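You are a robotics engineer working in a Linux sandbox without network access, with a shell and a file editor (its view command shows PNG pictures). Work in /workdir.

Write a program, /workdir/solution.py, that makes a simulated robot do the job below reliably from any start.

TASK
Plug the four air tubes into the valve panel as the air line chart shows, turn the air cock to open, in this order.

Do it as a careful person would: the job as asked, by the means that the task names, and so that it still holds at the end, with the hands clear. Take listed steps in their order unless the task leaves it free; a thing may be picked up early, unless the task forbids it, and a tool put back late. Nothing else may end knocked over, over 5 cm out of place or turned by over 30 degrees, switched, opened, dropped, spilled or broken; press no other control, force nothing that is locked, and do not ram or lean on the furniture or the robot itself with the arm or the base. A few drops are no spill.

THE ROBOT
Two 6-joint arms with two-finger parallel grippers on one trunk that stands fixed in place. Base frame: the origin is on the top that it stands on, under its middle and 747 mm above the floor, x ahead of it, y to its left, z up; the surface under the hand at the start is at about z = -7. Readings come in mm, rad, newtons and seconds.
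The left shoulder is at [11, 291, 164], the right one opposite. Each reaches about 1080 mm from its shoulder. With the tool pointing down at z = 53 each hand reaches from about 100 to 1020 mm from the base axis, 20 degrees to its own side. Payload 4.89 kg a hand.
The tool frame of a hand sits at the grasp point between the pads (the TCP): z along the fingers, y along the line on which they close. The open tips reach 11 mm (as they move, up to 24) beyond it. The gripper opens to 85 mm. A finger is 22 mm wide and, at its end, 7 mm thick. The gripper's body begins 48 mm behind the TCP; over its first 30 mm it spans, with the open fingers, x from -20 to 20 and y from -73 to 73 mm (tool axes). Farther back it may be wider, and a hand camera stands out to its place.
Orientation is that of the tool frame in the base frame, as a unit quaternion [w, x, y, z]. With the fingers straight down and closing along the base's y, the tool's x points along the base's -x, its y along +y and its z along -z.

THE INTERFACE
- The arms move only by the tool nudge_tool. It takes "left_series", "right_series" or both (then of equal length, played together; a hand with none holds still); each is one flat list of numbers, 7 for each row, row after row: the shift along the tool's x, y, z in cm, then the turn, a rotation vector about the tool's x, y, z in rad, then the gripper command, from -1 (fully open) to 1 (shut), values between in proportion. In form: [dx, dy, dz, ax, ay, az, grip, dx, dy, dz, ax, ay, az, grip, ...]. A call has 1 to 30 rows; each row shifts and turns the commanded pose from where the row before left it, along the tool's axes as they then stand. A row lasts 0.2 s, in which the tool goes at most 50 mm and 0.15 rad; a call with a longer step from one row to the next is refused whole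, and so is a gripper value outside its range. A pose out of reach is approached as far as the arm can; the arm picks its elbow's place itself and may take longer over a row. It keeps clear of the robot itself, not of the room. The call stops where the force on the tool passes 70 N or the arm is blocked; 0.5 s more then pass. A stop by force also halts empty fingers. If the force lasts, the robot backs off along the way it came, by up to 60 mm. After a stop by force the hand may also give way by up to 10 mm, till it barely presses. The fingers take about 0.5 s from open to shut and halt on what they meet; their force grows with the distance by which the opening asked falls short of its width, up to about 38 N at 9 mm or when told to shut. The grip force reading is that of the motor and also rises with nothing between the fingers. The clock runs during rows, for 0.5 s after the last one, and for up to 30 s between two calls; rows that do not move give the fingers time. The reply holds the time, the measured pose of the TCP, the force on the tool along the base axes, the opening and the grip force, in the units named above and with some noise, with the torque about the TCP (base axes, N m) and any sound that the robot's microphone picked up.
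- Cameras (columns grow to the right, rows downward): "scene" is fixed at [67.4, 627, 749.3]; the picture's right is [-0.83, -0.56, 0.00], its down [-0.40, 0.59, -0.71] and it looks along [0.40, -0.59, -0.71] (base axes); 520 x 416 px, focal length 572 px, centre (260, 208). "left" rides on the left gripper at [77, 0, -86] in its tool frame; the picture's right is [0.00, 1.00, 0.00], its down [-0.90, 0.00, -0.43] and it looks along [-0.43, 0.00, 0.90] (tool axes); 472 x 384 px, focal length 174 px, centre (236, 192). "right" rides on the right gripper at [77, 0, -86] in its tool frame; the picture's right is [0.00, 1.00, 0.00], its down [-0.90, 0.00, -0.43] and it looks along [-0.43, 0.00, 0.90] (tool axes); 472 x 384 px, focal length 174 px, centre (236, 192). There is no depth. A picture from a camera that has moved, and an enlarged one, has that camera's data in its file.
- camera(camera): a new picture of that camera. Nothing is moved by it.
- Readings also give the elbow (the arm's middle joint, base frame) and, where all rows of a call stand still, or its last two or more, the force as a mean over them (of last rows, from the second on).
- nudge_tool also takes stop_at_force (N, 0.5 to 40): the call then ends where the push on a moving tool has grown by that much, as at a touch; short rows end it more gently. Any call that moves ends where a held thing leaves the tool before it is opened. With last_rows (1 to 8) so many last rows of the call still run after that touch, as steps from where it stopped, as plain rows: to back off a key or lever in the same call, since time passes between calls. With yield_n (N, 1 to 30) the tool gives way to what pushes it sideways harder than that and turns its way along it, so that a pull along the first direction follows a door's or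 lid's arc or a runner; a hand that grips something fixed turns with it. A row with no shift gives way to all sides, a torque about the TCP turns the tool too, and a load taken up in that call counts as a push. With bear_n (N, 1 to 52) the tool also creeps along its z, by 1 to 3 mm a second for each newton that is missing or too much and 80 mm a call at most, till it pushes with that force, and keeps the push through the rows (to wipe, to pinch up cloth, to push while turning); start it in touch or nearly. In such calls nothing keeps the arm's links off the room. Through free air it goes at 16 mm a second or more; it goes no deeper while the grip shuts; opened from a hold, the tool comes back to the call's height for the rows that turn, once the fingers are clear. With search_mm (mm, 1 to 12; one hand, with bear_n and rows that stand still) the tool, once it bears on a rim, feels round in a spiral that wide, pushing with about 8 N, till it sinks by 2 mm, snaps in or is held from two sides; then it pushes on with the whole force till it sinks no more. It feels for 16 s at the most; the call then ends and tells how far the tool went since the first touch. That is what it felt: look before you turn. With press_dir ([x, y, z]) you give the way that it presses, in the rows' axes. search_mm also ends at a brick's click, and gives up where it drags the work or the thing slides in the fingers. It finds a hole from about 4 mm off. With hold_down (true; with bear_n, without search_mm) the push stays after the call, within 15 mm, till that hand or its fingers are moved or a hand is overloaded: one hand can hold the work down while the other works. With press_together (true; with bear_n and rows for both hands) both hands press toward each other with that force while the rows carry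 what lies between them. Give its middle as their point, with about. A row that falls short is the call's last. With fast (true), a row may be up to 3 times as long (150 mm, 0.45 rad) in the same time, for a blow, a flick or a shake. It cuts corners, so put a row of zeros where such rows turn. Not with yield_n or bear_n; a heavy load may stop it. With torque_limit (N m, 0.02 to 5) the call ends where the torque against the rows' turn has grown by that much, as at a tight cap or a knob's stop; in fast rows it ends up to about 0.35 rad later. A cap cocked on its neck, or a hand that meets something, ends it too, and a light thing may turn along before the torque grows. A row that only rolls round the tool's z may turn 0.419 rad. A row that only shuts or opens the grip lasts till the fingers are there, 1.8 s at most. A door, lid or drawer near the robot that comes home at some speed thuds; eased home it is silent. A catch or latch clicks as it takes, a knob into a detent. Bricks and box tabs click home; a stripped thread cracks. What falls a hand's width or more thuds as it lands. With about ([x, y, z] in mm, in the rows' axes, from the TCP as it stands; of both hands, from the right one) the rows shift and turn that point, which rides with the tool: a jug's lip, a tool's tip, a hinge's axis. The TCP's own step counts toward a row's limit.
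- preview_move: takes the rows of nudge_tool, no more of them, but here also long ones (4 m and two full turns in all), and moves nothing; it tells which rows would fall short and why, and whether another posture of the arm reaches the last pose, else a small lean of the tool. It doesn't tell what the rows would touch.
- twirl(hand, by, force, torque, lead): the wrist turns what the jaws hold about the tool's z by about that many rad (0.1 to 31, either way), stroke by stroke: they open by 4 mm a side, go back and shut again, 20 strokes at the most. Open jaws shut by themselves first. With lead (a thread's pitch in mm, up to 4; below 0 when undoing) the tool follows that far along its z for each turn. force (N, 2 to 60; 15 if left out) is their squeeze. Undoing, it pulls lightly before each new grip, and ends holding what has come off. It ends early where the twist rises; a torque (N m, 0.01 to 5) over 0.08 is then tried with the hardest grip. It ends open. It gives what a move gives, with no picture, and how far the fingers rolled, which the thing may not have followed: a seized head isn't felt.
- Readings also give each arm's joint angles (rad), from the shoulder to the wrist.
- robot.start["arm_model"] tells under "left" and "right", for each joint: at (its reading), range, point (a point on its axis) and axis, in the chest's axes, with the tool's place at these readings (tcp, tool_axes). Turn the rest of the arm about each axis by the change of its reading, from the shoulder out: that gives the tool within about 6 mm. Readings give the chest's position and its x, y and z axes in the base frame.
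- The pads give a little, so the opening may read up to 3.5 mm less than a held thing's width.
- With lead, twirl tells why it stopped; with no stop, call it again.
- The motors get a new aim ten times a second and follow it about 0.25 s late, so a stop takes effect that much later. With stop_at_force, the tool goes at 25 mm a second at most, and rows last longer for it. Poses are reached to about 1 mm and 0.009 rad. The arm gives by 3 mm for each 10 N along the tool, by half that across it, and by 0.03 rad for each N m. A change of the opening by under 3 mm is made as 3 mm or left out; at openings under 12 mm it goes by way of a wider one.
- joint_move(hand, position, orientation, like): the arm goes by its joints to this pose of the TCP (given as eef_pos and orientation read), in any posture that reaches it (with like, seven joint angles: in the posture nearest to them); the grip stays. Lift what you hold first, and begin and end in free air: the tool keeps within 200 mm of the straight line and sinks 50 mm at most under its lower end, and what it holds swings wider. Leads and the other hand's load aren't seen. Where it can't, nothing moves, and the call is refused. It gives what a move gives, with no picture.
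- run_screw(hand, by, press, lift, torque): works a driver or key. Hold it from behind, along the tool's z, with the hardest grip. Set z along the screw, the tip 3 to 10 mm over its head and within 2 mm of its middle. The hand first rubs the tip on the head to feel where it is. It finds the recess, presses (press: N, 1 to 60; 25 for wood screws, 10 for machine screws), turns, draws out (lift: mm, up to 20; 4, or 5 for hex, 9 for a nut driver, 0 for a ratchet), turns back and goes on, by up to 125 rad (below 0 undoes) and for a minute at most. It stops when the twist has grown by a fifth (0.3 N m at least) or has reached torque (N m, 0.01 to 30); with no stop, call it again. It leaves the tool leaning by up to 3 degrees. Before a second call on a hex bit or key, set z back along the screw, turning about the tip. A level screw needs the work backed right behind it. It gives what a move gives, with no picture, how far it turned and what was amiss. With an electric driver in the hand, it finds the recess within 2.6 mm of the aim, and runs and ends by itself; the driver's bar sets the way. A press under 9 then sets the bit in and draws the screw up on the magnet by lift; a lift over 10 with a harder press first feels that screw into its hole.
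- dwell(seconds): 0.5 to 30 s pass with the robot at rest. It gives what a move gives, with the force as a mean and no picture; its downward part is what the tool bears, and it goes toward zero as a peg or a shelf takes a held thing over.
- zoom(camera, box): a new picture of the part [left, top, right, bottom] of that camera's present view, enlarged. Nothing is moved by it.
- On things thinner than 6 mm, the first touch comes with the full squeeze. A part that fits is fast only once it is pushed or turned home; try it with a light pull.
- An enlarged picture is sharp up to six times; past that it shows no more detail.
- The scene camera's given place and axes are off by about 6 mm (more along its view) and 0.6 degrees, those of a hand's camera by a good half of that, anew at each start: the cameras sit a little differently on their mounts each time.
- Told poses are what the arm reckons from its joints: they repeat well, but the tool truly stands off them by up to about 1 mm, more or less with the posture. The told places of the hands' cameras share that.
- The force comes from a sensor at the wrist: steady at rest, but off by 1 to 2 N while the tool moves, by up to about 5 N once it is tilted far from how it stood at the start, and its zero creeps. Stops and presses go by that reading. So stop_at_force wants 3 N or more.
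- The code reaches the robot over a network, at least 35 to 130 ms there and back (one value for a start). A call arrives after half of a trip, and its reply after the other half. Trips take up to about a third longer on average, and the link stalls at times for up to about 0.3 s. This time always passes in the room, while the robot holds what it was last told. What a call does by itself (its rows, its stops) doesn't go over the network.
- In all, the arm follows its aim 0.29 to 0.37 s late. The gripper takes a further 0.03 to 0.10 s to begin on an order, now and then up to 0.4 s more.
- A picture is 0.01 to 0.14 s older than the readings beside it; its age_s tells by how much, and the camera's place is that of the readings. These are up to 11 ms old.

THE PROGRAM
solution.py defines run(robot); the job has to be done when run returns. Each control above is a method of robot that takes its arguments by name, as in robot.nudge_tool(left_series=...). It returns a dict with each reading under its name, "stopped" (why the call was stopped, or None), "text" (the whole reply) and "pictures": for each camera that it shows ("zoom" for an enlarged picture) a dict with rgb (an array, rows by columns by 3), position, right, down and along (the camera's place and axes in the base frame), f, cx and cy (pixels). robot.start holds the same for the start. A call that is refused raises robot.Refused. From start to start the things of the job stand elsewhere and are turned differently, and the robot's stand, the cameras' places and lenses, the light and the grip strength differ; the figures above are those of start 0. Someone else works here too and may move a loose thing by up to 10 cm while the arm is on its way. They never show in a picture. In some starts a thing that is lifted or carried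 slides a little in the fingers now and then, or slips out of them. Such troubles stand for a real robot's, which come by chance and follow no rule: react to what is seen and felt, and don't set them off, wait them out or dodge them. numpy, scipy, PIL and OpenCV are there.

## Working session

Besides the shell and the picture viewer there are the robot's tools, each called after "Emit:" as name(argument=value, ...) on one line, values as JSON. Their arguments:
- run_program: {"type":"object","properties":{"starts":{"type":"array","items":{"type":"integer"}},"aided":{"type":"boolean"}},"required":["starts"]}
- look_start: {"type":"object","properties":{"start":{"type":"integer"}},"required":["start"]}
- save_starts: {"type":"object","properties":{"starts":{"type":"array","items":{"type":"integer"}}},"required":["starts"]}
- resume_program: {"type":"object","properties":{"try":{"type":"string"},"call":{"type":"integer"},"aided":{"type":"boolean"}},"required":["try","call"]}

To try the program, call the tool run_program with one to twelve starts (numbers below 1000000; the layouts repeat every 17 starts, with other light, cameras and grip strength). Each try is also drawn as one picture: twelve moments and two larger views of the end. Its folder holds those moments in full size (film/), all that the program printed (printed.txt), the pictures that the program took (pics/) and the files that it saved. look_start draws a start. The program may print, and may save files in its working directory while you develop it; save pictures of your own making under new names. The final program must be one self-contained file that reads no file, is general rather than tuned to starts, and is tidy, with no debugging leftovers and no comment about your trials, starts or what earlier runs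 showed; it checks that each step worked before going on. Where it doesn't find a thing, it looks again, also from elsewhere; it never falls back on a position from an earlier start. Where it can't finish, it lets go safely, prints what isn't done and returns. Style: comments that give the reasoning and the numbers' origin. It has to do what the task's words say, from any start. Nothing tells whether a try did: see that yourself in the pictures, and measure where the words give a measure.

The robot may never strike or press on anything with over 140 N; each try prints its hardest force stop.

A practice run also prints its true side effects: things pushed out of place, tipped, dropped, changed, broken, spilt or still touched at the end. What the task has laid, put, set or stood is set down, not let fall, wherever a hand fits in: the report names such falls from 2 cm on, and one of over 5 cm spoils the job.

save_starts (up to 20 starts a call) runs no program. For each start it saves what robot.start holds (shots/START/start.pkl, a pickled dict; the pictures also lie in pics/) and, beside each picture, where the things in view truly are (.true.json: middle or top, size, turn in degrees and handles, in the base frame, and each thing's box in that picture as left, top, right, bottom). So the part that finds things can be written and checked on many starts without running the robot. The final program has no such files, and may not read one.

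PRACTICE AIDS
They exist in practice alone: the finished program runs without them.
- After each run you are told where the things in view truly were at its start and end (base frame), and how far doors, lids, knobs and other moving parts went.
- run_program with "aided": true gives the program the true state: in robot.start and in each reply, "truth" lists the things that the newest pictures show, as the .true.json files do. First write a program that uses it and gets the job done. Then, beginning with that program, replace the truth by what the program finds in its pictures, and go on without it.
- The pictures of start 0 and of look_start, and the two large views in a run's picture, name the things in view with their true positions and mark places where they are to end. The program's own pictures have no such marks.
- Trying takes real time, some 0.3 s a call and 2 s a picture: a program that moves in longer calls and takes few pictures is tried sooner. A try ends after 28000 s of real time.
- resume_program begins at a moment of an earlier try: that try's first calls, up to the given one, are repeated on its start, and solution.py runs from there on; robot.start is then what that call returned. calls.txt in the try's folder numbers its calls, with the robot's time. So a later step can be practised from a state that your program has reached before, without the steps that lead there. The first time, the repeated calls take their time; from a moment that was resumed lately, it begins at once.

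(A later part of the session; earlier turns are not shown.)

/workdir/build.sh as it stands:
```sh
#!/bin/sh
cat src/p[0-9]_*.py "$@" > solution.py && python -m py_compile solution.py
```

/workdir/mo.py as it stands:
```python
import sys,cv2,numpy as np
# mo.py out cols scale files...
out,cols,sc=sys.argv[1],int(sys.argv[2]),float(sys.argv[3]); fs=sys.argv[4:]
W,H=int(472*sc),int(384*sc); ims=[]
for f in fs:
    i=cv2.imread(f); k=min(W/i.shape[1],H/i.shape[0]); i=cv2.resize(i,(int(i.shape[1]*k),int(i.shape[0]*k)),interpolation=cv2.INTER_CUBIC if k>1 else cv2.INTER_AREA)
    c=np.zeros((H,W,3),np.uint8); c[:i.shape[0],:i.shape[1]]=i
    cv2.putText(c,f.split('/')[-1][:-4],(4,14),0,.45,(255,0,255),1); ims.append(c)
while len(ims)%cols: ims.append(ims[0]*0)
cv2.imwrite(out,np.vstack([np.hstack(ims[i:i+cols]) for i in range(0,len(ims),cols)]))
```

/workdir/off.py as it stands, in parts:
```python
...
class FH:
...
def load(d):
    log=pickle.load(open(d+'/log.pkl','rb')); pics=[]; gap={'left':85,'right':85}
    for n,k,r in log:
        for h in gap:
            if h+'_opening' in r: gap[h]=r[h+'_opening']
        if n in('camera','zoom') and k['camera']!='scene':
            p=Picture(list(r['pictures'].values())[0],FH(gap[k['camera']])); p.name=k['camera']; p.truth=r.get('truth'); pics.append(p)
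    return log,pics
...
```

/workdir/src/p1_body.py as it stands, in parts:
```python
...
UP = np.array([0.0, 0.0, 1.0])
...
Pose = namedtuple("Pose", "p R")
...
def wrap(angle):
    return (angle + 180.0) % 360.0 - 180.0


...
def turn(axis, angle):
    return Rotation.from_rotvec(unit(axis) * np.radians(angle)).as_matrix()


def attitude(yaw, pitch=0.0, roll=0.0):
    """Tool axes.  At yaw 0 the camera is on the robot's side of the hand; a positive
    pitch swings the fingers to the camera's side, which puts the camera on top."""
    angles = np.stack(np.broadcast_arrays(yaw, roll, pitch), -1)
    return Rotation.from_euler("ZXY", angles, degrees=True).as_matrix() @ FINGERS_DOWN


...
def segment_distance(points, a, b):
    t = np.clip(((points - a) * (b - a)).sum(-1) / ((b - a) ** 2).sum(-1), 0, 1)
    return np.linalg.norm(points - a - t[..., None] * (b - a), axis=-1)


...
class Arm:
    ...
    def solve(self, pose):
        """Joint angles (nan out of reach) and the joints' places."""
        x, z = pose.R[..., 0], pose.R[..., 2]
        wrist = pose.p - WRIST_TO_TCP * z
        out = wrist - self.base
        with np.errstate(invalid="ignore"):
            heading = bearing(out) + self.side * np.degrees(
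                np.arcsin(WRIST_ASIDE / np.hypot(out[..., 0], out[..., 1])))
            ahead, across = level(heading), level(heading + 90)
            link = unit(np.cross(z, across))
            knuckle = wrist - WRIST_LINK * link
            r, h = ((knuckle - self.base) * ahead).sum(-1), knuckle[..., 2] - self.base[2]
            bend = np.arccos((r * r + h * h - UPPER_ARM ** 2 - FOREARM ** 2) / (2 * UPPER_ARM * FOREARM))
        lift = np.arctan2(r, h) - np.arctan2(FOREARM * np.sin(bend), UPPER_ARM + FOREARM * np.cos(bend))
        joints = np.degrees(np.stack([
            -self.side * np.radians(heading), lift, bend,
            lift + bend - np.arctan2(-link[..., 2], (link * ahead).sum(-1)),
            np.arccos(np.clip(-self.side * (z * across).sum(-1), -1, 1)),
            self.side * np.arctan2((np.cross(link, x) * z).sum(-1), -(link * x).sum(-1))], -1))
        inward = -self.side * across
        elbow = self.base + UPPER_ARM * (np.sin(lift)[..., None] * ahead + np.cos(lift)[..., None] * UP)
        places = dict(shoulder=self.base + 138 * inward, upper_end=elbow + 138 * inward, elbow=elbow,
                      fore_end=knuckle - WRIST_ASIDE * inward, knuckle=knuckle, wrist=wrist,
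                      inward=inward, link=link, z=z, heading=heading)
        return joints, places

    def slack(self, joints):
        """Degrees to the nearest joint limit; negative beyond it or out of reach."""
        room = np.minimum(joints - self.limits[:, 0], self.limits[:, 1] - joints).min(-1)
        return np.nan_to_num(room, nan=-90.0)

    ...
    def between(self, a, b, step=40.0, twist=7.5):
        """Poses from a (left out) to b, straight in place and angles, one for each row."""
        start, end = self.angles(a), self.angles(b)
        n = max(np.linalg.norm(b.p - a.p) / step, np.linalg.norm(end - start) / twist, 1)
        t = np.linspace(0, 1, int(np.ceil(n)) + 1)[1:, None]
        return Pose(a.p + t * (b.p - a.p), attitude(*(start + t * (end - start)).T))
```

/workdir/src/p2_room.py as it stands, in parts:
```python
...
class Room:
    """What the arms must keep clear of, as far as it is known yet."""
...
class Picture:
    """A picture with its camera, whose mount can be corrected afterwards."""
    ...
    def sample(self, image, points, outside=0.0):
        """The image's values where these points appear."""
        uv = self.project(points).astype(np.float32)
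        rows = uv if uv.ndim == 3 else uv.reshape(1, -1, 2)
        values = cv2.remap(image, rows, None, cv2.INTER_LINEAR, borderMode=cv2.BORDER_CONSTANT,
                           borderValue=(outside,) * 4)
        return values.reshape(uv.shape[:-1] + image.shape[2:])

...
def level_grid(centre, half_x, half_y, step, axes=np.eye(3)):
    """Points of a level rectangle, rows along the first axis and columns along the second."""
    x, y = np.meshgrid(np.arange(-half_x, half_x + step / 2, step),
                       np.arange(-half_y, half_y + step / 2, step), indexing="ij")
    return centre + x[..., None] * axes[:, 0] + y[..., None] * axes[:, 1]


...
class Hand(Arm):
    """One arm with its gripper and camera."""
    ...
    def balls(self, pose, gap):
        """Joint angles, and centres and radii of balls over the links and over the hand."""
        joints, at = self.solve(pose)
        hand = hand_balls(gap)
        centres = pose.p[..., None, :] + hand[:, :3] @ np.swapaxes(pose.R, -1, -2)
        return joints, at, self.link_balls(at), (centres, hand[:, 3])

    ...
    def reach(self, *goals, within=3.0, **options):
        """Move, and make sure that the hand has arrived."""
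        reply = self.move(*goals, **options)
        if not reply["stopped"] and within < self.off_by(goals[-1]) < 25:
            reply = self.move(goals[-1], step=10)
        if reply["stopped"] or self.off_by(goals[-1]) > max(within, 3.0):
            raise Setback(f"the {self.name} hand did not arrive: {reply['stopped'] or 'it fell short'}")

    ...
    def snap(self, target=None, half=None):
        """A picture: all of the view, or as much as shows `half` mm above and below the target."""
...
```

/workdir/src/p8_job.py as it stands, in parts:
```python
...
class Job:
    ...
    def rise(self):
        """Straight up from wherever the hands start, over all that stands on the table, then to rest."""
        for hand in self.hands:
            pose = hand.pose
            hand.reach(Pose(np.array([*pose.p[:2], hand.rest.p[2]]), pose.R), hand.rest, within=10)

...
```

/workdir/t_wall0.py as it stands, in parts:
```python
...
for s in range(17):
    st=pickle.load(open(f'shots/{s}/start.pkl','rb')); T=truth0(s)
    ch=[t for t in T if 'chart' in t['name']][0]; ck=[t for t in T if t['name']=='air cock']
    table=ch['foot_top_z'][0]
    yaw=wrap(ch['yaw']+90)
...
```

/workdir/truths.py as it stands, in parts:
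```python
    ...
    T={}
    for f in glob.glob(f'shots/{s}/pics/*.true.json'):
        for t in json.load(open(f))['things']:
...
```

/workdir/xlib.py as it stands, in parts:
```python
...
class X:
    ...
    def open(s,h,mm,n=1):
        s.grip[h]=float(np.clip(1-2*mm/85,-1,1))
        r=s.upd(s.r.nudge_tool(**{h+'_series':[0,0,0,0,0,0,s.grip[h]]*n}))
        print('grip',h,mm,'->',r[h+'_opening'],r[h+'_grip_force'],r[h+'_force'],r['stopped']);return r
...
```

View /workdir/v/a.png

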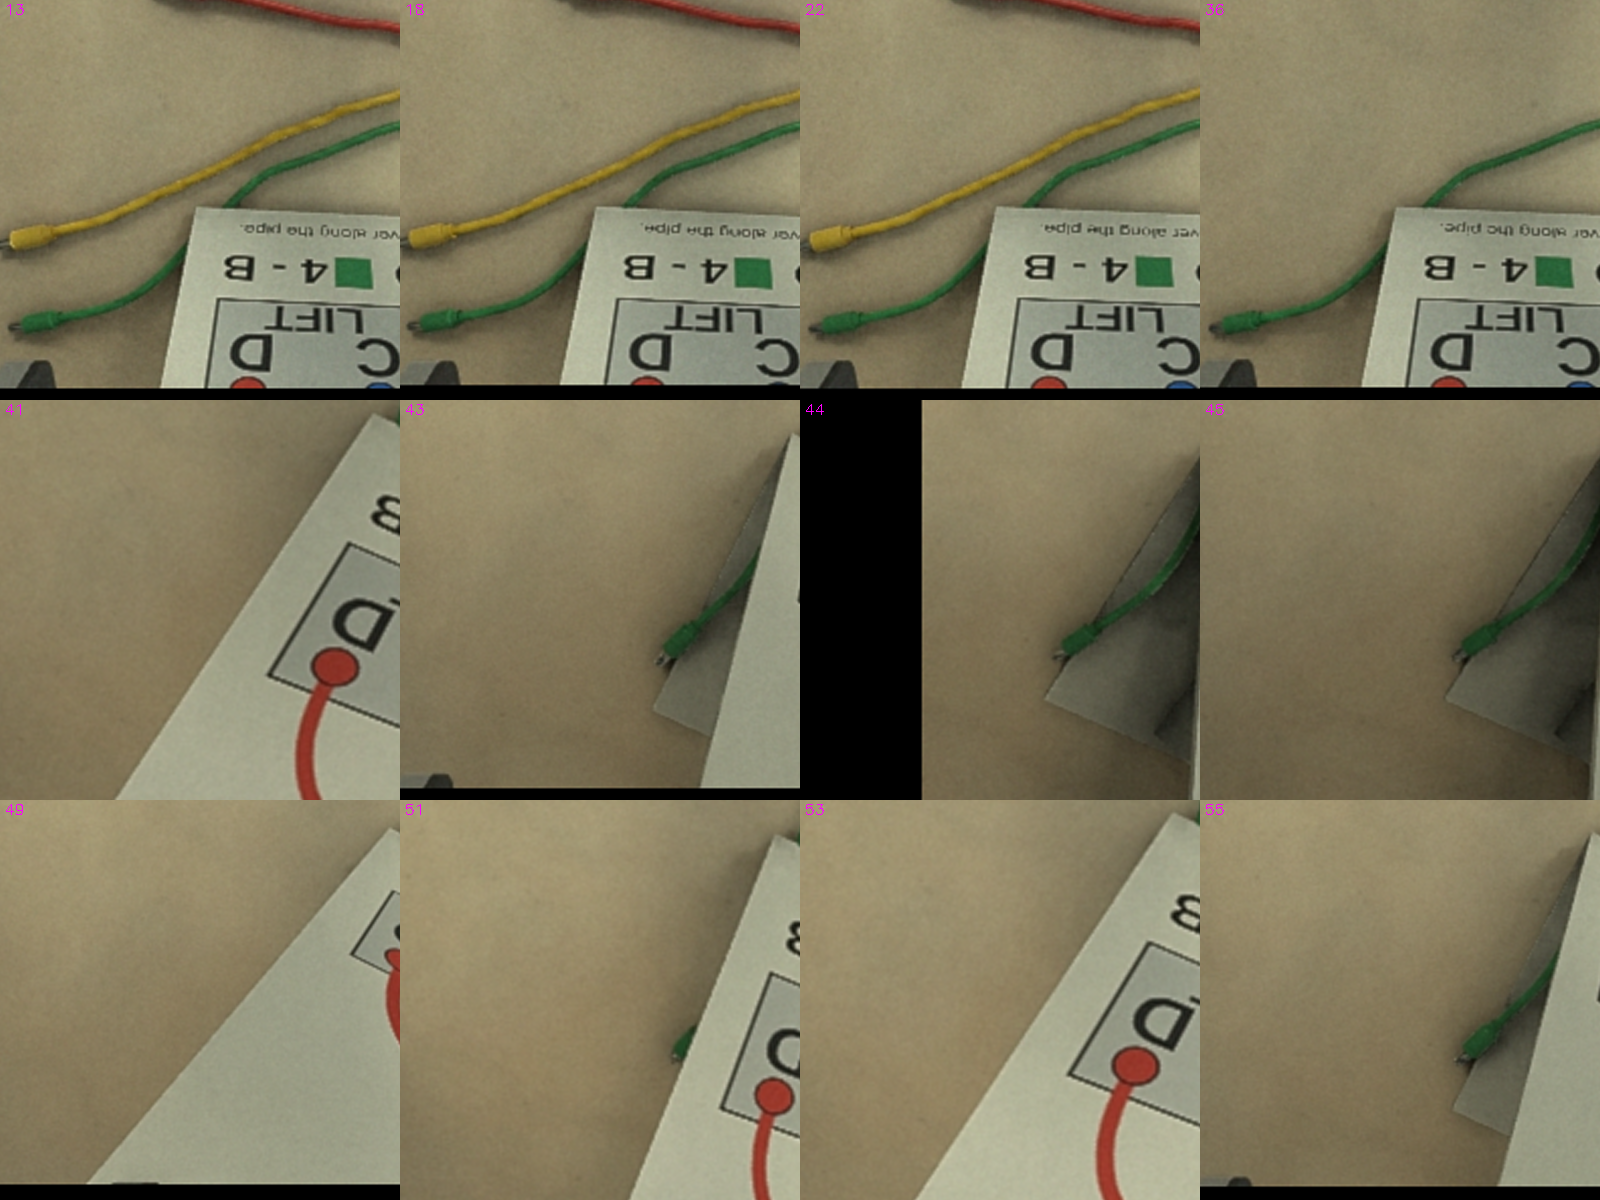

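Emit:
save_starts(starts=[20,29,22,24,25,37,46])

```text
shots/20: start.pkl, pics/000_scene.true.json, pics/000_right.true.json, pics/000_left.true.json
shots/29: start.pkl, pics/000_scene.true.json, pics/000_right.true.json, pics/000_left.true.json
shots/22: start.pkl, pics/000_scene.true.json, pics/000_right.true.json, pics/000_left.true.json
shots/24: start.pkl, pics/000_scene.true.json, pics/000_right.true.json, pics/000_left.true.json
shots/25: start.pkl, pics/000_scene.true.json, pics/000_right.true.json, pics/000_left.true.json
shots/37: start.pkl, pics/000_scene.true.json, pics/000_right.true.json, pics/000_left.true.json
shots/46: start.pkl, pics/000_scene.true.json, pics/000_right.true.json, pics/000_left.true.json
```

```bash
cd /workdir && cat > t_x.py <<'E'
from off import *
def tr(s):
    T={}
    for f in glob.glob(f'shots/{s}/pics/*.true.json'):
        for t in json.load(open(f))['things']: T[(t['name'],tuple(t['centre']))]=t
    return list(T.values())
for s in (3,20,37,12,29,46,5,22):
    print(s,[(t['name'][:12],t['centre'],t.get('size')) for t in tr(s) if 'green air plug' in t['name'] or 'chart' in t['name']])
ims=[]
for s in (3,20,12,29,5,22,7,24,8,25,1,11):
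    st=pickle.load(open(f'shots/{s}/start.pkl','rb')); T=tr(s)
    ch=[t for t in T if 'chart' in t['name']][0]
    table=ch['foot_top_z'][0]; yaw=wrap(ch['yaw']+90); ax=turn(UP,yaw)
    o=np.array([*ch['centre'][:2],table+3])-ax[:,0]*ch['size'][1]/2
    g=level_grid(o-40*ax[:,1],100,300,1.2,ax)[::-1,::-1]; row=[]
    for cam in ('left','scene','right'):
        p=Picture(st['pictures'][cam],FH())
        im=np.ascontiguousarray(p.sample(p.rgb,g)[...,::-1]); cv2.putText(im,f'{s} {cam}',(4,14),0,.5,(255,0,255),1); row.append(im)
    ims.append(np.hstack(row))
cv2.imwrite('v/a.png',np.vstack(ims))
E
python t_x.py
```

```text
3 [('green air pl', [435.0, 151.0, 3.0], [14.0, 14.0, 40.0]), ('green air pl', [696.0, -99.0, 4.0], [14.0, 14.0, 40.0]), ('air line cha', [599.0, 180.0, 140.0], [453.0, 208.0, 286.0])]
20 [('green air pl', [435.0, 151.0, 3.0], [14.0, 14.0, 40.0]), ('green air pl', [696.0, -100.0, 4.0], [14.0, 14.0, 40.0]), ('air line cha', [599.0, 180.0, 140.0], [453.0, 208.0, 286.0])]
37 [('green air pl', [435.0, 151.0, 3.0], [14.0, 14.0, 40.0]), ('green air pl', [696.0, -99.0, 4.0], [14.0, 14.0, 40.0]), ('air line cha', [599.0, 180.0, 140.0], [453.0, 208.0, 286.0])]
12 [('green air pl', [402.0, 236.0, -1.0], [13.0, 13.0, 38.0]), ('green air pl', [618.0, -89.0, 0.0], [13.0, 13.0, 38.0]), ('air line cha', [583.0, 226.0, 127.0], [424.0, 194.0, 268.0])]
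29 [('green air pl', [402.0, 236.0, -1.0], [13.0, 13.0, 38.0]), ('green air pl', [618.0, -89.0, 0.0], [13.0, 13.0, 38.0]), ('air line cha', [583.0, 226.0, 127.0], [424.0, 194.0, 268.0])]
46 [('green air pl', [402.0, 236.0, -1.0], [13.0, 13.0, 38.0]), ('green air pl', [618.0, -89.0, 0.0], [13.0, 13.0, 38.0]), ('air line cha', [583.0, 226.0, 127.0], [424.0, 194.0, 268.0])]
5 [('green air pl', [547.0, 142.0, 4.0], [14.0, 14.0, 40.0]), ('green air pl', [475.0, -251.0, 4.0], [14.0, 14.0, 40.0]), ('air line cha', [649.0, 63.0, 123.0], [399.0, 183.0, 252.0])]
22 [('green air pl', [547.0, 142.0, 4.0], [14.0, 14.0, 40.0]), ('green air pl', [475.0, -251.0, 4.0], [14.0, 14.0, 40.0]), ('air line cha', [649.0, 63.0, 123.0], [399.0, 183.0, 252.0])]
```

View /workdir/v/a.png

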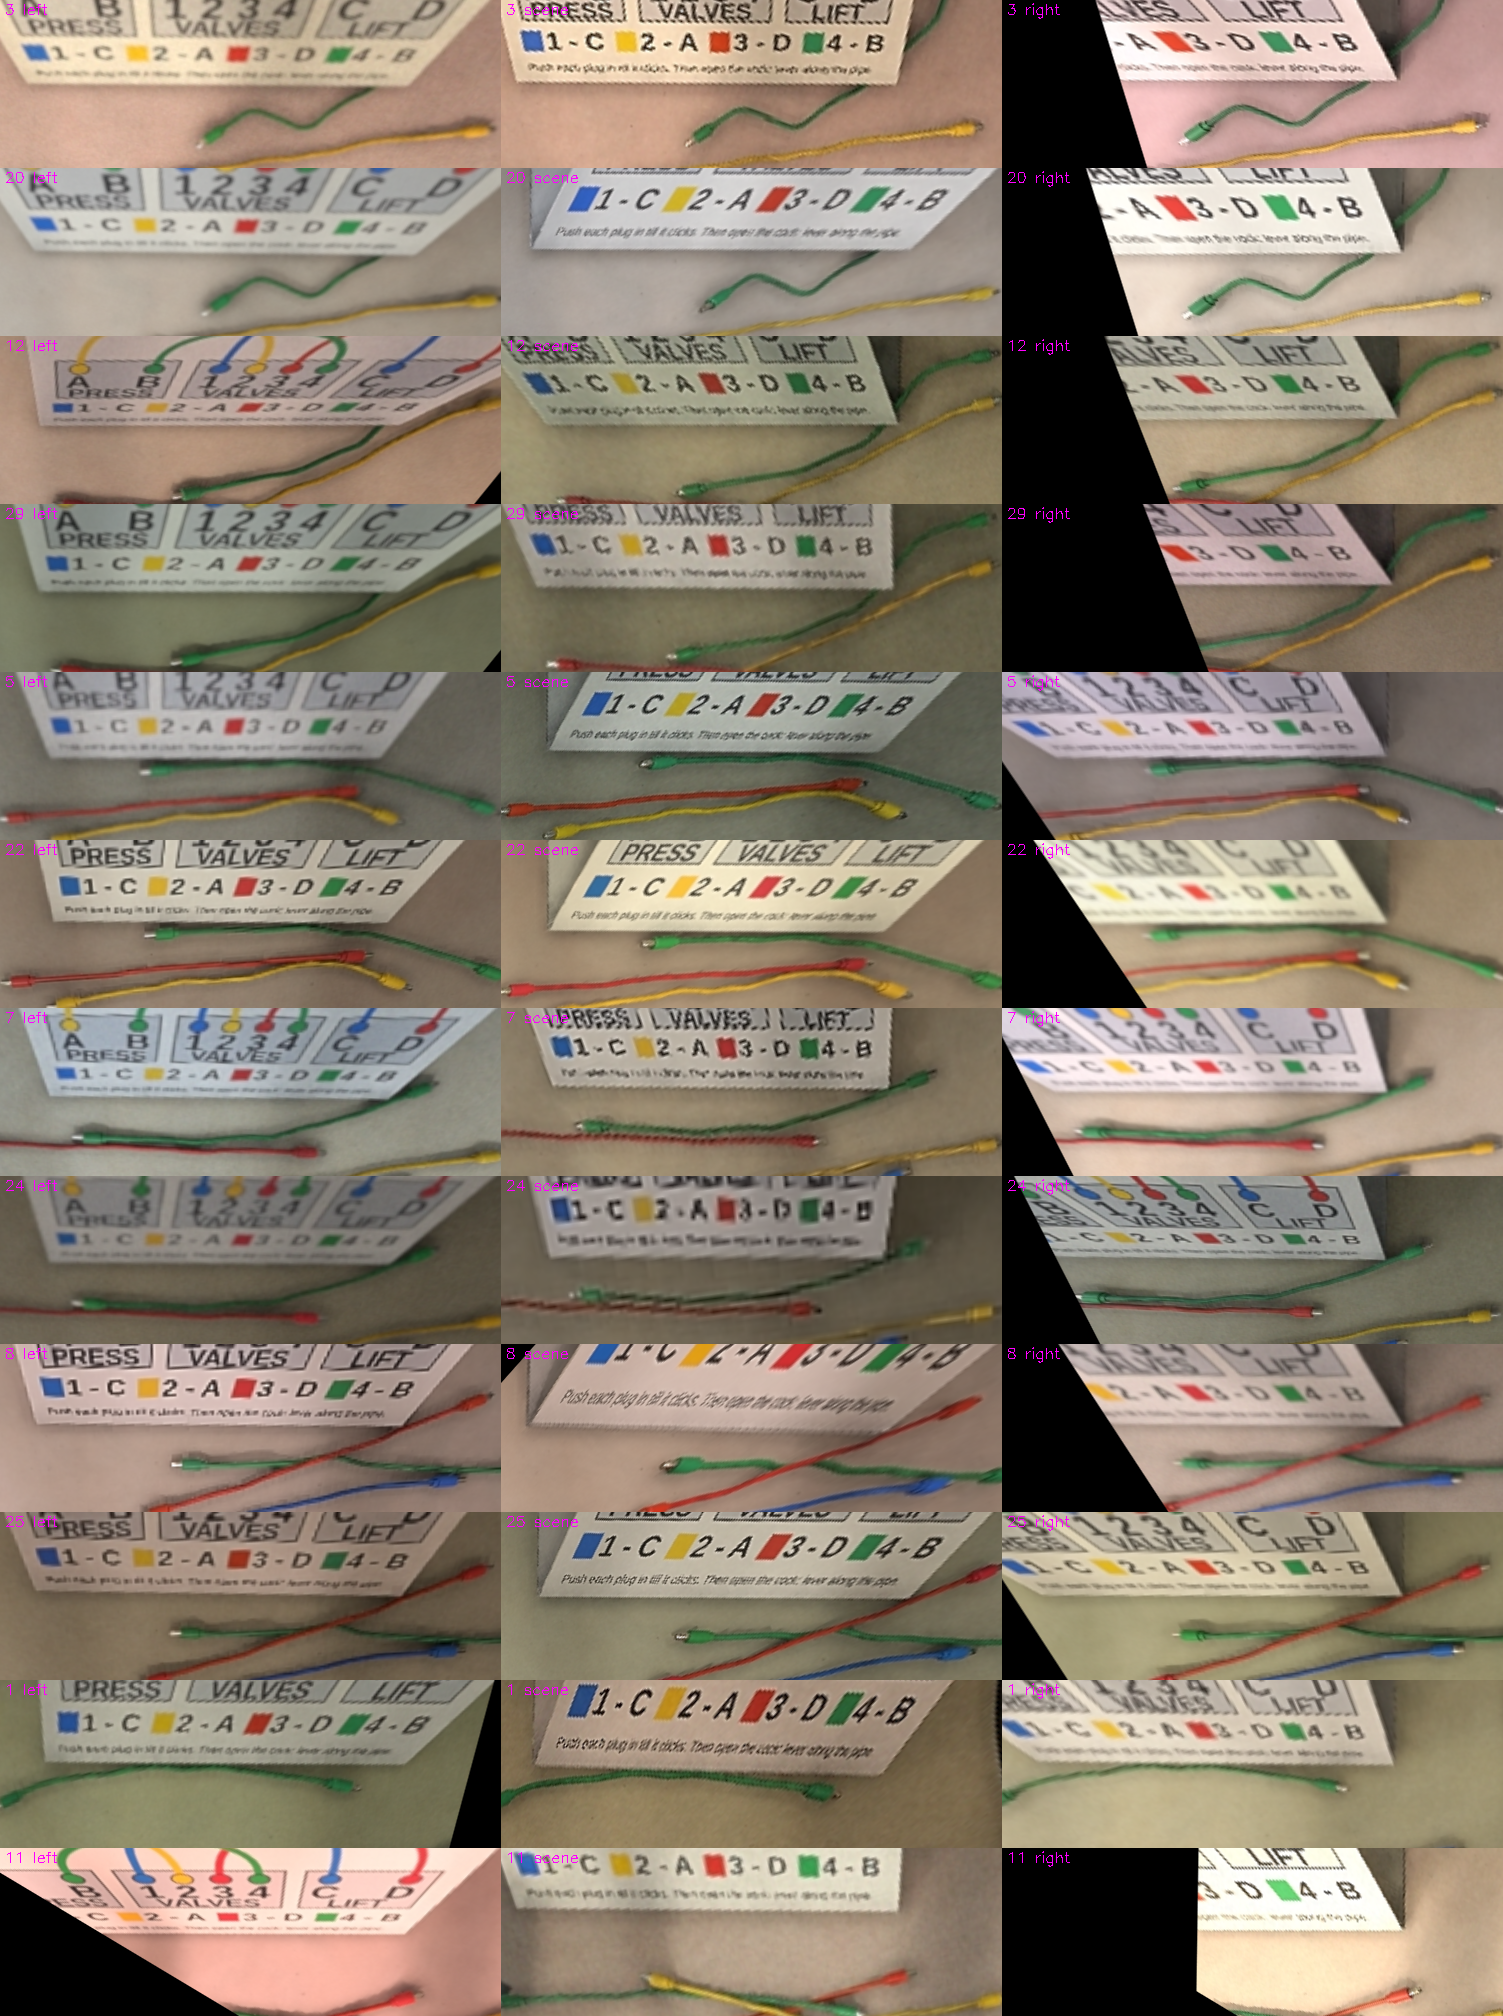

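```bash
cd /workdir && cat > src/x_prev.py <<'E'

def note(*a): pass
def run(robot):
    import pickle,time
    job=Job(robot); job.rise()
    L,R=job.hands
    L.reach(Pose(np.array([330.,200,450]),attitude(150,55)),within=10); L.snap()
    L.reach(Pose(np.array([330.,200,450]),attitude(-25,-75)),within=10); L.snap()
    L.reach(Pose(np.array([330.,330,450]),attitude(60,-70)),within=10); L.snap()
    L.reach(L.rest,within=10)
    rng=np.random.default_rng(0); data=[]; t0=time.time()
    for hand in (L,R):
        n=0
        while n<(500 if hand is L else 200):
            p=np.array([rng.uniform(60,380),hand.side*rng.uniform(-150,450),rng.uniform(10,300)])
            goal=Pose(p,attitude(rng.uniform(-180,180),rng.uniform(-50,50),rng.uniform(-15,15)))
            j,_=hand.solve(goal)
            if hand.slack(j)<2: continue
            poses=hand.between(hand.pose,goal,25,7)
            if len(poses.p)>30 or hand.slack(hand.solve(poses)[0]).min()<2: continue
            rows=[]; now=hand.pose; gap=[85,18][n%2]
            for q,Q in zip(*poses):
                rows+=[*((q-now.p)@now.R/10),*Rotation.from_matrix(now.R.T@Q).as_rotvec(),1-2*gap/85]; now=Pose(q,Q)
            r=robot.preview_move(**{hand.name+'_series':[float(v) for v in rows]}); n+=1
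            data.append((hand.name,gap,tuple(poses),{k:v for k,v in r.items() if k!='pictures'}))
    print(time.time()-t0)
    pickle.dump((data,{k:v for k,v in robot.start.items() if k!='pictures'}),open('prev.pkl','wb'))
E
./build.sh src/x_prev.py
```

```text
(no output)
```

Emit:
run_program(starts=[0], aided=true)

```text
start 0: the program crashed; ended at 19 s after 7 calls; force stops 0; side effects: none; picture: runs/014_start0/film.png
truly, at the start (base frame, mm): blue air tube middle [402.0, 107.0, -2.0]; blue air plug middle [392.0, 307.0, -1.0], turned 7.0 degrees; blue air plug middle [370.0, -90.0, 0.0], turned -177.0 degrees; yellow air tube middle [404.0, -102.0, -3.0]; yellow air plug middle [399.0, 96.0, -1.0], turned -147.0 degrees; yellow air plug middle [457.0, -292.0, -1.0], turned 18.0 degrees; red air tube middle [457.0, 65.0, -3.0]; red air plug middle [491.0, 262.0, -1.0], turned 162.0 degrees; red air plug middle [458.0, -134.0, -1.0], turned -6.0 degrees; green air tube middle [492.0, -2.0, -3.0]; green air plug middle [490.0, 199.0, -1.0], turned 175.0 degrees; green air plug middle [498.0, -202.0, -1.0], turned -8.0 degrees; air cock middle [263.0, -228.0, 37.0], turned to 0.0 degrees (shut 0.0, open 90.0); air line chart middle [630.0, 104.0, 118.0], turned -95.0 degrees
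truly, at the end (base frame, mm): blue air tube middle [402.0, 107.0, -2.0]; blue air plug middle [392.0, 307.0, -1.0], turned 7.0 degrees; blue air plug middle [370.0, -90.0, 0.0], turned -177.0 degrees; yellow air tube middle [404.0, -102.0, -3.0]; yellow air plug middle [399.0, 96.0, -1.0], turned -147.0 degrees; yellow air plug middle [457.0, -292.0, -1.0], turned 18.0 degrees; red air tube middle [457.0, 65.0, -3.0]; red air plug middle [491.0, 262.0, -1.0], turned 162.0 degrees; red air plug middle [458.0, -134.0, -1.0], turned -6.0 degrees; green air tube middle [492.0, -2.0, -3.0]; green air plug middle [490.0, 199.0, -1.0], turned 175.0 degrees; green air plug middle [498.0, -202.0, -1.0], turned -8.0 degrees; air cock middle [263.0, -228.0, 37.0], turned to 0.0 degrees (shut 0.0, open 90.0)
truly, parts that move: air cock turns from 0 (shut) to 90 (open) degrees: 0 at the start, 0 to 0 on the way, 0 at the end
Traceback (most recent call last):
  File "solution.py", line 1321, in run
    L.reach(Pose(np.array([330.,330,450]),attitude(60,-70)),within=10); L.snap()
    ~~~~~~~^^^^^^^^^^^^^^^^^^^^^^^^^^^^^^^^^^^^^^^^^^^^^^^^^^^^^^^^^^^
  File "solution.py", line 471, in reach
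    raise Setback(f"the {self.name} hand did not arrive: {reply['stopped'] or 'it fell short'}")
<run_path>.Setback: the left hand did not arrive: it fell short
```

```bash
cd /workdir && ls runs/014_start0/pics; python mo.py v/a.png 2 1.2 $(ls runs/014_start0/pics/*left.png | tail -2); sed -i '/attitude(150,55)/d;/attitude(-25,-75)/d;/attitude(60,-70)/d' src/x_prev.py; ./build.sh src/x_prev.py
```

```text
000_left.json
000_left.png
000_right.json
000_right.png
000_scene.json
000_scene.png
005_left.json
005_left.png
008_left.json
008_left.png
```

View /workdir/v/a.png

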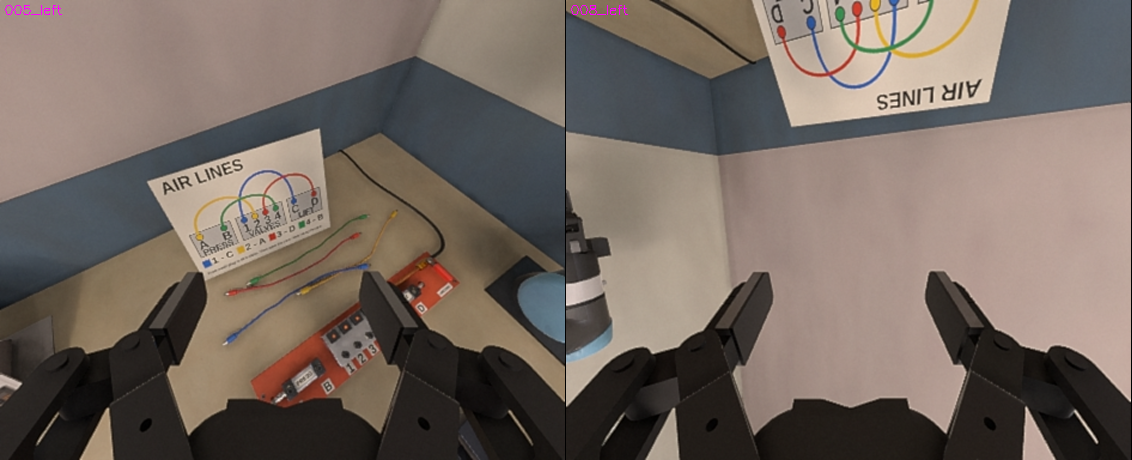

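Emit:
run_program(starts=[0], aided=true)

```text
start 0: the program ran to its end; ended at 94 s after 703 calls; force stops 0; side effects: none; picture: runs/015_start0/film.png
truly, at the start (base frame, mm): blue air tube middle [402.0, 107.0, -2.0]; blue air plug middle [392.0, 307.0, -1.0], turned 7.0 degrees; blue air plug middle [370.0, -90.0, 0.0], turned -177.0 degrees; yellow air tube middle [404.0, -102.0, -3.0]; yellow air plug middle [399.0, 96.0, -1.0], turned -147.0 degrees; yellow air plug middle [457.0, -292.0, -1.0], turned 18.0 degrees; red air tube middle [457.0, 65.0, -3.0]; red air plug middle [491.0, 262.0, -1.0], turned 162.0 degrees; red air plug middle [458.0, -134.0, -1.0], turned -6.0 degrees; green air tube middle [492.0, -2.0, -3.0]; green air plug middle [490.0, 199.0, -1.0], turned 175.0 degrees; green air plug middle [498.0, -202.0, -1.0], turned -8.0 degrees; air cock middle [263.0, -228.0, 37.0], turned to 0.0 degrees (shut 0.0, open 90.0); air line chart middle [630.0, 104.0, 118.0], turned -95.0 degrees
truly, at the end (base frame, mm): blue air tube middle [402.0, 107.0, -2.0]; blue air plug middle [392.0, 307.0, -1.0], turned 7.0 degrees; blue air plug middle [370.0, -90.0, 0.0], turned -177.0 degrees; yellow air tube middle [404.0, -102.0, -3.0]; yellow air plug middle [399.0, 96.0, -1.0], turned -147.0 degrees; yellow air plug middle [457.0, -292.0, -1.0], turned 18.0 degrees; red air tube middle [457.0, 65.0, -3.0]; red air plug middle [491.0, 262.0, -1.0], turned 162.0 degrees; red air plug middle [458.0, -134.0, -1.0], turned -6.0 degrees; green air tube middle [492.0, -2.0, -3.0]; green air plug middle [490.0, 199.0, -1.0], turned 175.0 degrees; green air plug middle [498.0, -202.0, -1.0], turned -8.0 degrees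; air cock middle [263.0, -228.0, 37.0], turned to 0.0 degrees (shut 0.0, open 90.0)
truly, parts that move: air cock turns from 0 (shut) to 90 (open) degrees: 0 at the start, 0 to 0 on the way, 0 at the end
83.32715082168579
```

```bash
cd /workdir && python - <<'E'
import pickle,re,collections
data,st=pickle.load(open('runs/015_start0/prev.pkl','rb'))
c=collections.Counter(re.sub(r'[-\d.]+','#',d[3]['text'])[:260] for d in data)
for k,v in c.most_common(8): print(v,k,'\n')
print([d[3] for d in data if 'body' in d[3]['text']][0])
print([d[3] for d in data if 'body' not in d[3]['text']][0])
E
```

```text
609 every row is in reach 

13 left hand would fall short: row # (row #: the arm would meet the robot's body; short by # mm and # rad; no clear posture reaches the last pose from here; it does with the tool turned by [#, #, #] rad about the base axes) 

12 left hand would fall short: row #, #, #, # (row #: the arm would meet the robot's body; short by # mm and # rad; no clear posture reaches the last pose from here; it does with the tool turned by [#, #, #] rad about the base axes) 

7 left hand would fall short: row #, #, # (row #: the arm would meet the robot's body; short by # mm and # rad; no clear posture reaches the last pose from here; it does with the tool turned by [#, #, #] rad about the base axes) 

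7 left hand would fall short: row #, # (row #: the arm would meet the robot's body; short by # mm and # rad; no clear posture reaches the last pose from here; it does with the tool turned by [#, #, #] rad about the base axes) 

6 left hand would fall short: row # (row #: the arm would meet the other arm; short by # mm and # rad; no clear posture reaches the last pose from here; it does with the tool turned by [#, #, #] rad about the base axes) 

5 left hand would fall short: row #, #, #, #, # (row #: the arm would meet the robot's body; short by # mm and # rad; no clear posture reaches the last pose from here) 

3 left hand would fall short: row #, #, #, #, #, # (row #: the arm would meet the robot's body; short by # mm and # rad; no clear posture reaches the last pose from here; it does with the tool turned by [#, #, #] rad about the base axes) 

{'stopped': None, 'text': "left hand would fall short: row 15 (row 15: the arm would meet the robot's body; short by 13.0 mm and 0.087 rad; no clear posture reaches the last pose from here; it does with the tool turned by [0.052, 0.209, 0.157] rad about the base axes)", 'left hand would fall short': "row 15 (row 15: the arm would meet the robot's body; short by 13.0 mm and 0.087 rad; no clear posture reaches the last pose from here; it does with the tool turned by [0.052, 0.209, 0.157] rad about the base axes)", 'truth': [{'name': 'blue air tube', 'centre': [402.0, 107.0, -2.0], 'corners': [[395.0, 288.0, -1.0], [376.0, -71.0, 1.0], [376.0, -71.0, 1.0], [395.0, 288.0, -1.0]], 'top_z': 2.0}, {'name': 'blue air plug', 'centre': [392.0, 307.0, -1.0], 'size': [13.0, 13.0, 39.0], 'yaw': 7.0, 'tilt': 90, 'foot_top_z': [-8.0, 7.0]}, {'name': 'blue air plug', 'centre': [370.0, -90.0, 0.0], 'size': [13.0, 13.0, 39.0], 'yaw': -177.0, 'tilt':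 86, 'foot_top_z': [-9.0, 9.0]}, {'name': 'yellow air tube', 'centre': [404.0, -102.0, -3.0], 'corners': [[397.0, 76.0, -1.0], [397.0, 76.0, -1.0], [452.0, -273.0, -1.0], [452.0, -273.0, -1.0]], 'top_z': 0.0}, {'name': 'yellow air plug', 'centre': [399.0, 96.0, -1.0], 'size': [13.0, 13.0, 39.0], 'yaw': -147.0, 'tilt': 90, 'foot_top_z': [-7.0, 6.0]}, {'name': 'yellow air plug', 'centre': [457.0, -292.0, -1.0], 'size': [13.0, 13.0, 39.0], 'yaw': 18.0, 'tilt': 90, 'foot_top_z': [-8.0, 6.0]}, {'name': 'red air tube', 'centre': [457.0, 65.0, -3.0], 'corners': [[485.0, 243.0, -1.0], [459.0, -115.0, -1.0], [459.0, -115.0, -1.0], [485.0, 243.0, -1.0]], 'top_z': -1.0}, {'name': 'red air plug', 'centre': [491.0, 262.0, -1.0], 'size': [13.0, 13.0, 39.0], 'yaw': 162.0, 'tilt': 90, 'foot_top_z': [-8.0, 7.0]}, {'name': 'red air plug', 'centre': [458.0, -134.0, -1.0], 'size': [13.0, 13.0, 39.0], 'yaw': -6.0, 'tilt': 90, 'foot_top_z': [-9.0, 7.0]}, {'name': 'green air tube', 'centre': [492.0, -2.0, -3.0], 'corners': [[489.0, 180.0, -1.0], [489.0, 180.0, -1.0], [501.0, -182.0, -1.0], [501.0, -182.0, -1.0]], 'top_z': -1.0}, {'name': 'green air plug', 'centre': [490.0, 199.0, -1.0], 'size': [13.0, 13.0, 39.0], 'yaw': 175.0, 'tilt': 90, 'foot_top_z': [-8.0, 6.0]}, {'name': 'green air plug', 'centre': [498.0, -202.0, -1.0], 'size': [13.0, 13.0, 39.0], 'yaw': -8.0, 'tilt': 90, 'foot_top_z': [-8.0, 6.0]}, {'name': 'air cock', 'centre': [263.0, -228.0, 37.0], 'handles': [[249.0, -229.0, 37.0]], 'moves': 'turns', 'axis': [0.0, 0.0, 1.0], 'pivot': [291.0, -228.0, 37.0], 'now': 0.0, 'shut_open': [0.0, 90.0]}]}
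{'stopped': None, 'text': 'every row is in reach', 'every row is in reach': '', 'truth': [{'name': 'blue air tube', 'centre': [402.0, 107.0, -2.0], 'corners': [[395.0, 288.0, -1.0], [376.0, -71.0, 1.0], [376.0, -71.0, 1.0], [395.0, 288.0, -1.0]], 'top_z': 2.0}, {'name': 'blue air plug', 'centre': [392.0, 307.0, -1.0], 'size': [13.0, 13.0, 39.0], 'yaw': 7.0, 'tilt': 90, 'foot_top_z': [-8.0, 7.0]}, {'name': 'blue air plug', 'centre': [370.0, -90.0, 0.0], 'size': [13.0, 13.0, 39.0], 'yaw': -177.0, 'tilt': 86, 'foot_top_z': [-9.0, 9.0]}, {'name': 'yellow air tube', 'centre': [404.0, -102.0, -3.0], 'corners': [[397.0, 76.0, -1.0], [397.0, 76.0, -1.0], [452.0, -273.0, -1.0], [452.0, -273.0, -1.0]], 'top_z': 0.0}, {'name': 'yellow air plug', 'centre': [399.0, 96.0, -1.0], 'size': [13.0, 13.0, 39.0], 'yaw': -147.0, 'tilt': 90, 'foot_top_z': [-7.0, 6.0]}, {'name': 'yellow air plug', 'centre': [457.0, -292.0, -1.0], 'size': [13.0, 13.0, 39.0], 'yaw': 18.0, 'tilt': 90, 'foot_top_z': [-8.0, 6.0]}, {'name': 'red air tube', 'centre': [457.0, 65.0, -3.0], 'corners': [[485.0, 243.0, -1.0], [459.0, -115.0, -1.0], [459.0, -115.0, -1.0], [485.0, 243.0, -1.0]], 'top_z': -1.0}, {'name': 'red air plug', 'centre': [491.0, 262.0, -1.0], 'size': [13.0, 13.0, 39.0], 'yaw': 162.0, 'tilt': 90, 'foot_top_z': [-8.0, 7.0]}, {'name': 'red air plug', 'centre': [458.0, -134.0, -1.0], 'size': [13.0, 13.0, 39.0], 'yaw': -6.0, 'tilt': 90, 'foot_top_z': [-9.0, 7.0]}, {'name': 'green air tube', 'centre': [492.0, -2.0, -3.0], 'corners': [[489.0, 180.0, -1.0], [489.0, 180.0, -1.0], [501.0, -182.0, -1.0], [501.0, -182.0, -1.0]], 'top_z': -1.0}, {'name': 'green air plug', 'centre': [490.0, 199.0, -1.0], 'size': [13.0, 13.0, 39.0], 'yaw': 175.0, 'tilt': 90, 'foot_top_z': [-8.0, 6.0]}, {'name': 'green air plug', 'centre':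 [498.0, -202.0, -1.0], 'size': [13.0, 13.0, 39.0], 'yaw': -8.0, 'tilt': 90, 'foot_top_z': [-8.0, 6.0]}, {'name': 'air cock', 'centre': [263.0, -228.0, 37.0], 'handles': [[249.0, -229.0, 37.0]], 'moves': 'turns', 'axis': [0.0, 0.0, 1.0], 'pivot': [291.0, -228.0, 37.0], 'now': 0.0, 'shut_open': [0.0, 90.0]}]}
```

```bash
cd /workdir && cat > t_prev.py <<'E'
from off import *
import re
data,st=pickle.load(open('runs/015_start0/prev.pkl','rb'))
class RB: start=st
room=Room(); H={n:Hand(n,RB,dict(st),room) for n in('left','right')}; H['left'].other=H['right']; H['right'].other=H['left']
def comps(h,pose,gap):
    joints,at,(links,lr),(hand,hr)=h.balls(pose,gap); P=np.concatenate([links,hand]); r=np.concatenate([lr,hr]); n=len(lr)
    out={}
    def put(k,d,off=0): out[k]=(round(d.min()),int(d.argmin())+off)
    put('post',segment_distance(P,np.zeros(3),170*UP)-60-r)
    put('head',np.linalg.norm(P-[35,0,130],axis=-1)-45-r)
    put('mast',segment_distance(P,170*UP,np.array([-330.,0,900]))-45-r)
    put('base',segment_distance(P,h.base-170*UP,h.base+10*UP)-80-r)
    put('obase',segment_distance(P,h.other.base-170*UP,h.other.base+10*UP)-80-r)
    put('upper',segment_distance(P[6:],at['shoulder'],at['upper_end'])-62-r[6:],6)
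    put('shoul',segment_distance(P[6:],at['shoulder'],h.base)-70-r[6:],6)
    put('fore',segment_distance(hand,at['elbow'],at['fore_end'])-52-hr,n)
    return out
ok=[];bad=[]
for name,gap,(p,R),r in data:
    m=re.search(r'row (\d+)',r['text']); h=H[name]; k=int(m.group(1))-1 if m else len(p)
    for i in range(max(0,k-3),k): ok.append(comps(h,Pose(p[i],R[i]),85))
    if m and 'body' in r['text']:
        c=comps(h,Pose(p[k],R[k]),85); c0=comps(h,Pose(p[k-1],R[k-1]),85); key=sorted(c,key=c.get)[:2]
        bad.append((c[key[0]][0],name,gap,p[k].round(),[(q,c0[q][0],c[q]) for q in key]))
for k in ok[0]: print(k,sorted(o[k] for o in ok)[:14])
for b in sorted(bad,key=lambda b:-b[0])[:25]: print(b)
for p,q in (([186.6, 272.0, 172.9],[-0.206, 0.44, 0.859, -0.162]),([187.7, 290.2, 195.0],[-0.222, 0.443, 0.85, -0.178])):
    pose=Pose(np.array(p),Rotation.from_quat(q[1:]+q[:1]).as_matrix()); print(comps(H['left'],pose,85))
E
python t_prev.py
```

```text
post [(-65, 17), (-51, 10), (-51, 17), (-48, 17), (-43, 17), (-40, 17), (-37, 17), (-31, 17), (-31, 25), (-30, 38), (-28, 17), (-27, 10), (-27, 17), (-26, 17)]
head [(-41, 38), (-39, 17), (-37, 17), (-35, 25), (-35, 38), (-34, 19), (-33, 15), (-27, 28), (-25, 17), (-23, 16), (-23, 17), (-23, 17), (-22, 25), (-20, 19)]
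mast [(-50, 17), (-39, 10), (-37, 17), (-33, 17), (-28, 17), (-23, 28), (-19, 17), (-18, 10), (-18, 17), (-16, 17), (-12, 17), (-11, 8), (-11, 17), (-11, 26)]
base [(3, 19), (7, 23), (8, 19), (10, 19), (10, 29), (12, 17), (15, 21), (15, 29), (16, 26), (16, 31), (17, 19), (17, 33), (18, 6), (18, 6)]
obase [(111, 11), (127, 11), (129, 11), (129, 38), (134, 11), (142, 17), (146, 17), (148, 17), (150, 11), (151, 11), (151, 17), (152, 12), (153, 28), (155, 38)]
upper [(14, 29), (15, 9), (17, 9), (17, 9), (17, 9), (17, 9), (19, 9), (19, 17), (20, 33), (21, 9), (21, 17), (21, 33), (22, 9), (22, 17)]
shoul [(2, 17), (4, 33), (8, 17), (8, 33), (9, 29), (9, 33), (12, 17), (13, 17), (13, 19), (13, 33), (13, 33), (14, 17), (14, 17), (14, 33)]
fore [(13, 17), (16, 17), (17, 17), (18, 17), (20, 17), (21, 17), (23, 17), (24, 17), (29, 17), (29, 17), (29, 17), (29, 17), (31, 17), (31, 17)]
(98, 'left', 85, array([347., 392., 264.]), [('mast', 143, (98, 0)), ('shoul', 131, (99, 17))])
(95, 'left', 18, array([285., 417., 298.]), [('shoul', 105, (95, 33)), ('upper', 113, (103, 33))])
(92, 'left', 18, array([283., 292., 305.]), [('shoul', 110, (92, 23)), ('upper', 118, (98, 23))])
(81, 'right', 85, array([ 275., -403.,  276.]), [('shoul', 97, (81, 23)), ('upper', 106, (89, 23))])
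(64, 'left', 18, array([263., 344., 293.]), [('shoul', 79, (64, 23)), ('upper', 84, (68, 23))])
(62, 'left', 18, array([244., 295., 301.]), [('upper', 76, (62, 23)), ('shoul', 79, (68, 23))])
(60, 'left', 85, array([231., 437., 239.]), [('shoul', 83, (60, 23)), ('upper', 91, (68, 23))])
(32, 'left', 18, array([248., 414., 279.]), [('mast', 52, (32, 0)), ('upper', 69, (36, 23))])
(25, 'right', 18, array([ 271., -350.,  227.]), [('shoul', 56, (25, 33)), ('upper', 64, (33, 33))])
(23, 'left', 18, array([254., 408.,  53.]), [('shoul', 25, (23, 38)), ('upper', 33, (31, 38))])
(21, 'left', 85, array([225., 421., 146.]), [('shoul', 36, (21, 26)), ('base', 48, (29, 17))])
(19, 'left', 85, array([147., 236., 137.]), [('shoul', 22, (19, 36)), ('upper', 30, (27, 36))])
(18, 'left', 18, array([242.,  24.,  93.]), [('upper', 27, (18, 9)), ('shoul', 31, (19, 9))])
(17, 'left', 85, array([180., 302., 207.]), [('shoul', 23, (17, 29)), ('upper', 32, (25, 29))])
(16, 'left', 18, array([191., 216., 210.]), [('shoul', 19, (16, 25)), ('upper', 27, (24, 25))])
(16, 'right', 85, array([ 176., -313.,  144.]), [('shoul', 24, (16, 33)), ('upper', 32, (24, 33))])
(14, 'right', 18, array([ 214., -282.,  201.]), [('shoul', 38, (14, 23)), ('upper', 46, (22, 23))])
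(13, 'left', 85, array([206., 394., 144.]), [('shoul', 20, (13, 37)), ('base', 22, (18, 36))])
(13, 'left', 18, array([207., 427., 123.]), [('shoul', 19, (13, 36)), ('upper', 33, (26, 36))])
(12, 'left', 85, array([375., 427.,  11.]), [('upper', 28, (12, 9)), ('shoul', 33, (14, 9))])
(11, 'left', 18, array([201., 351., 185.]), [('shoul', 23, (11, 29)), ('upper', 36, (23, 29))])
(11, 'right', 85, array([ 231., -294.,  219.]), [('shoul', 27, (11, 29)), ('upper', 35, (19, 29))])
(10, 'left', 18, array([107., 300., 213.]), [('base', 15, (10, 21)), ('shoul', 21, (16, 19))])
(10, 'left', 18, array([126.,  -1.,  45.]), [('head', 28, (10, 17)), ('upper', 17, (18, 9))])
(10, 'left', 18, array([255., 298., 210.]), [('shoul', 20, (10, 23)), ('upper', 27, (18, 23))])
{'post': (222, 19), 'head': (225, 19), 'mast': (237, 19), 'base': (68, 17), 'obase': (581, 26), 'upper': (26, 23), 'shoul': (18, 23), 'fore': (111, 17)}
{'post': (241, 19), 'head': (248, 19), 'mast': (256, 19), 'base': (77, 17), 'obase': (602, 19), 'upper': (23, 23), 'shoul': (15, 23), 'fore': (108, 17)}
```

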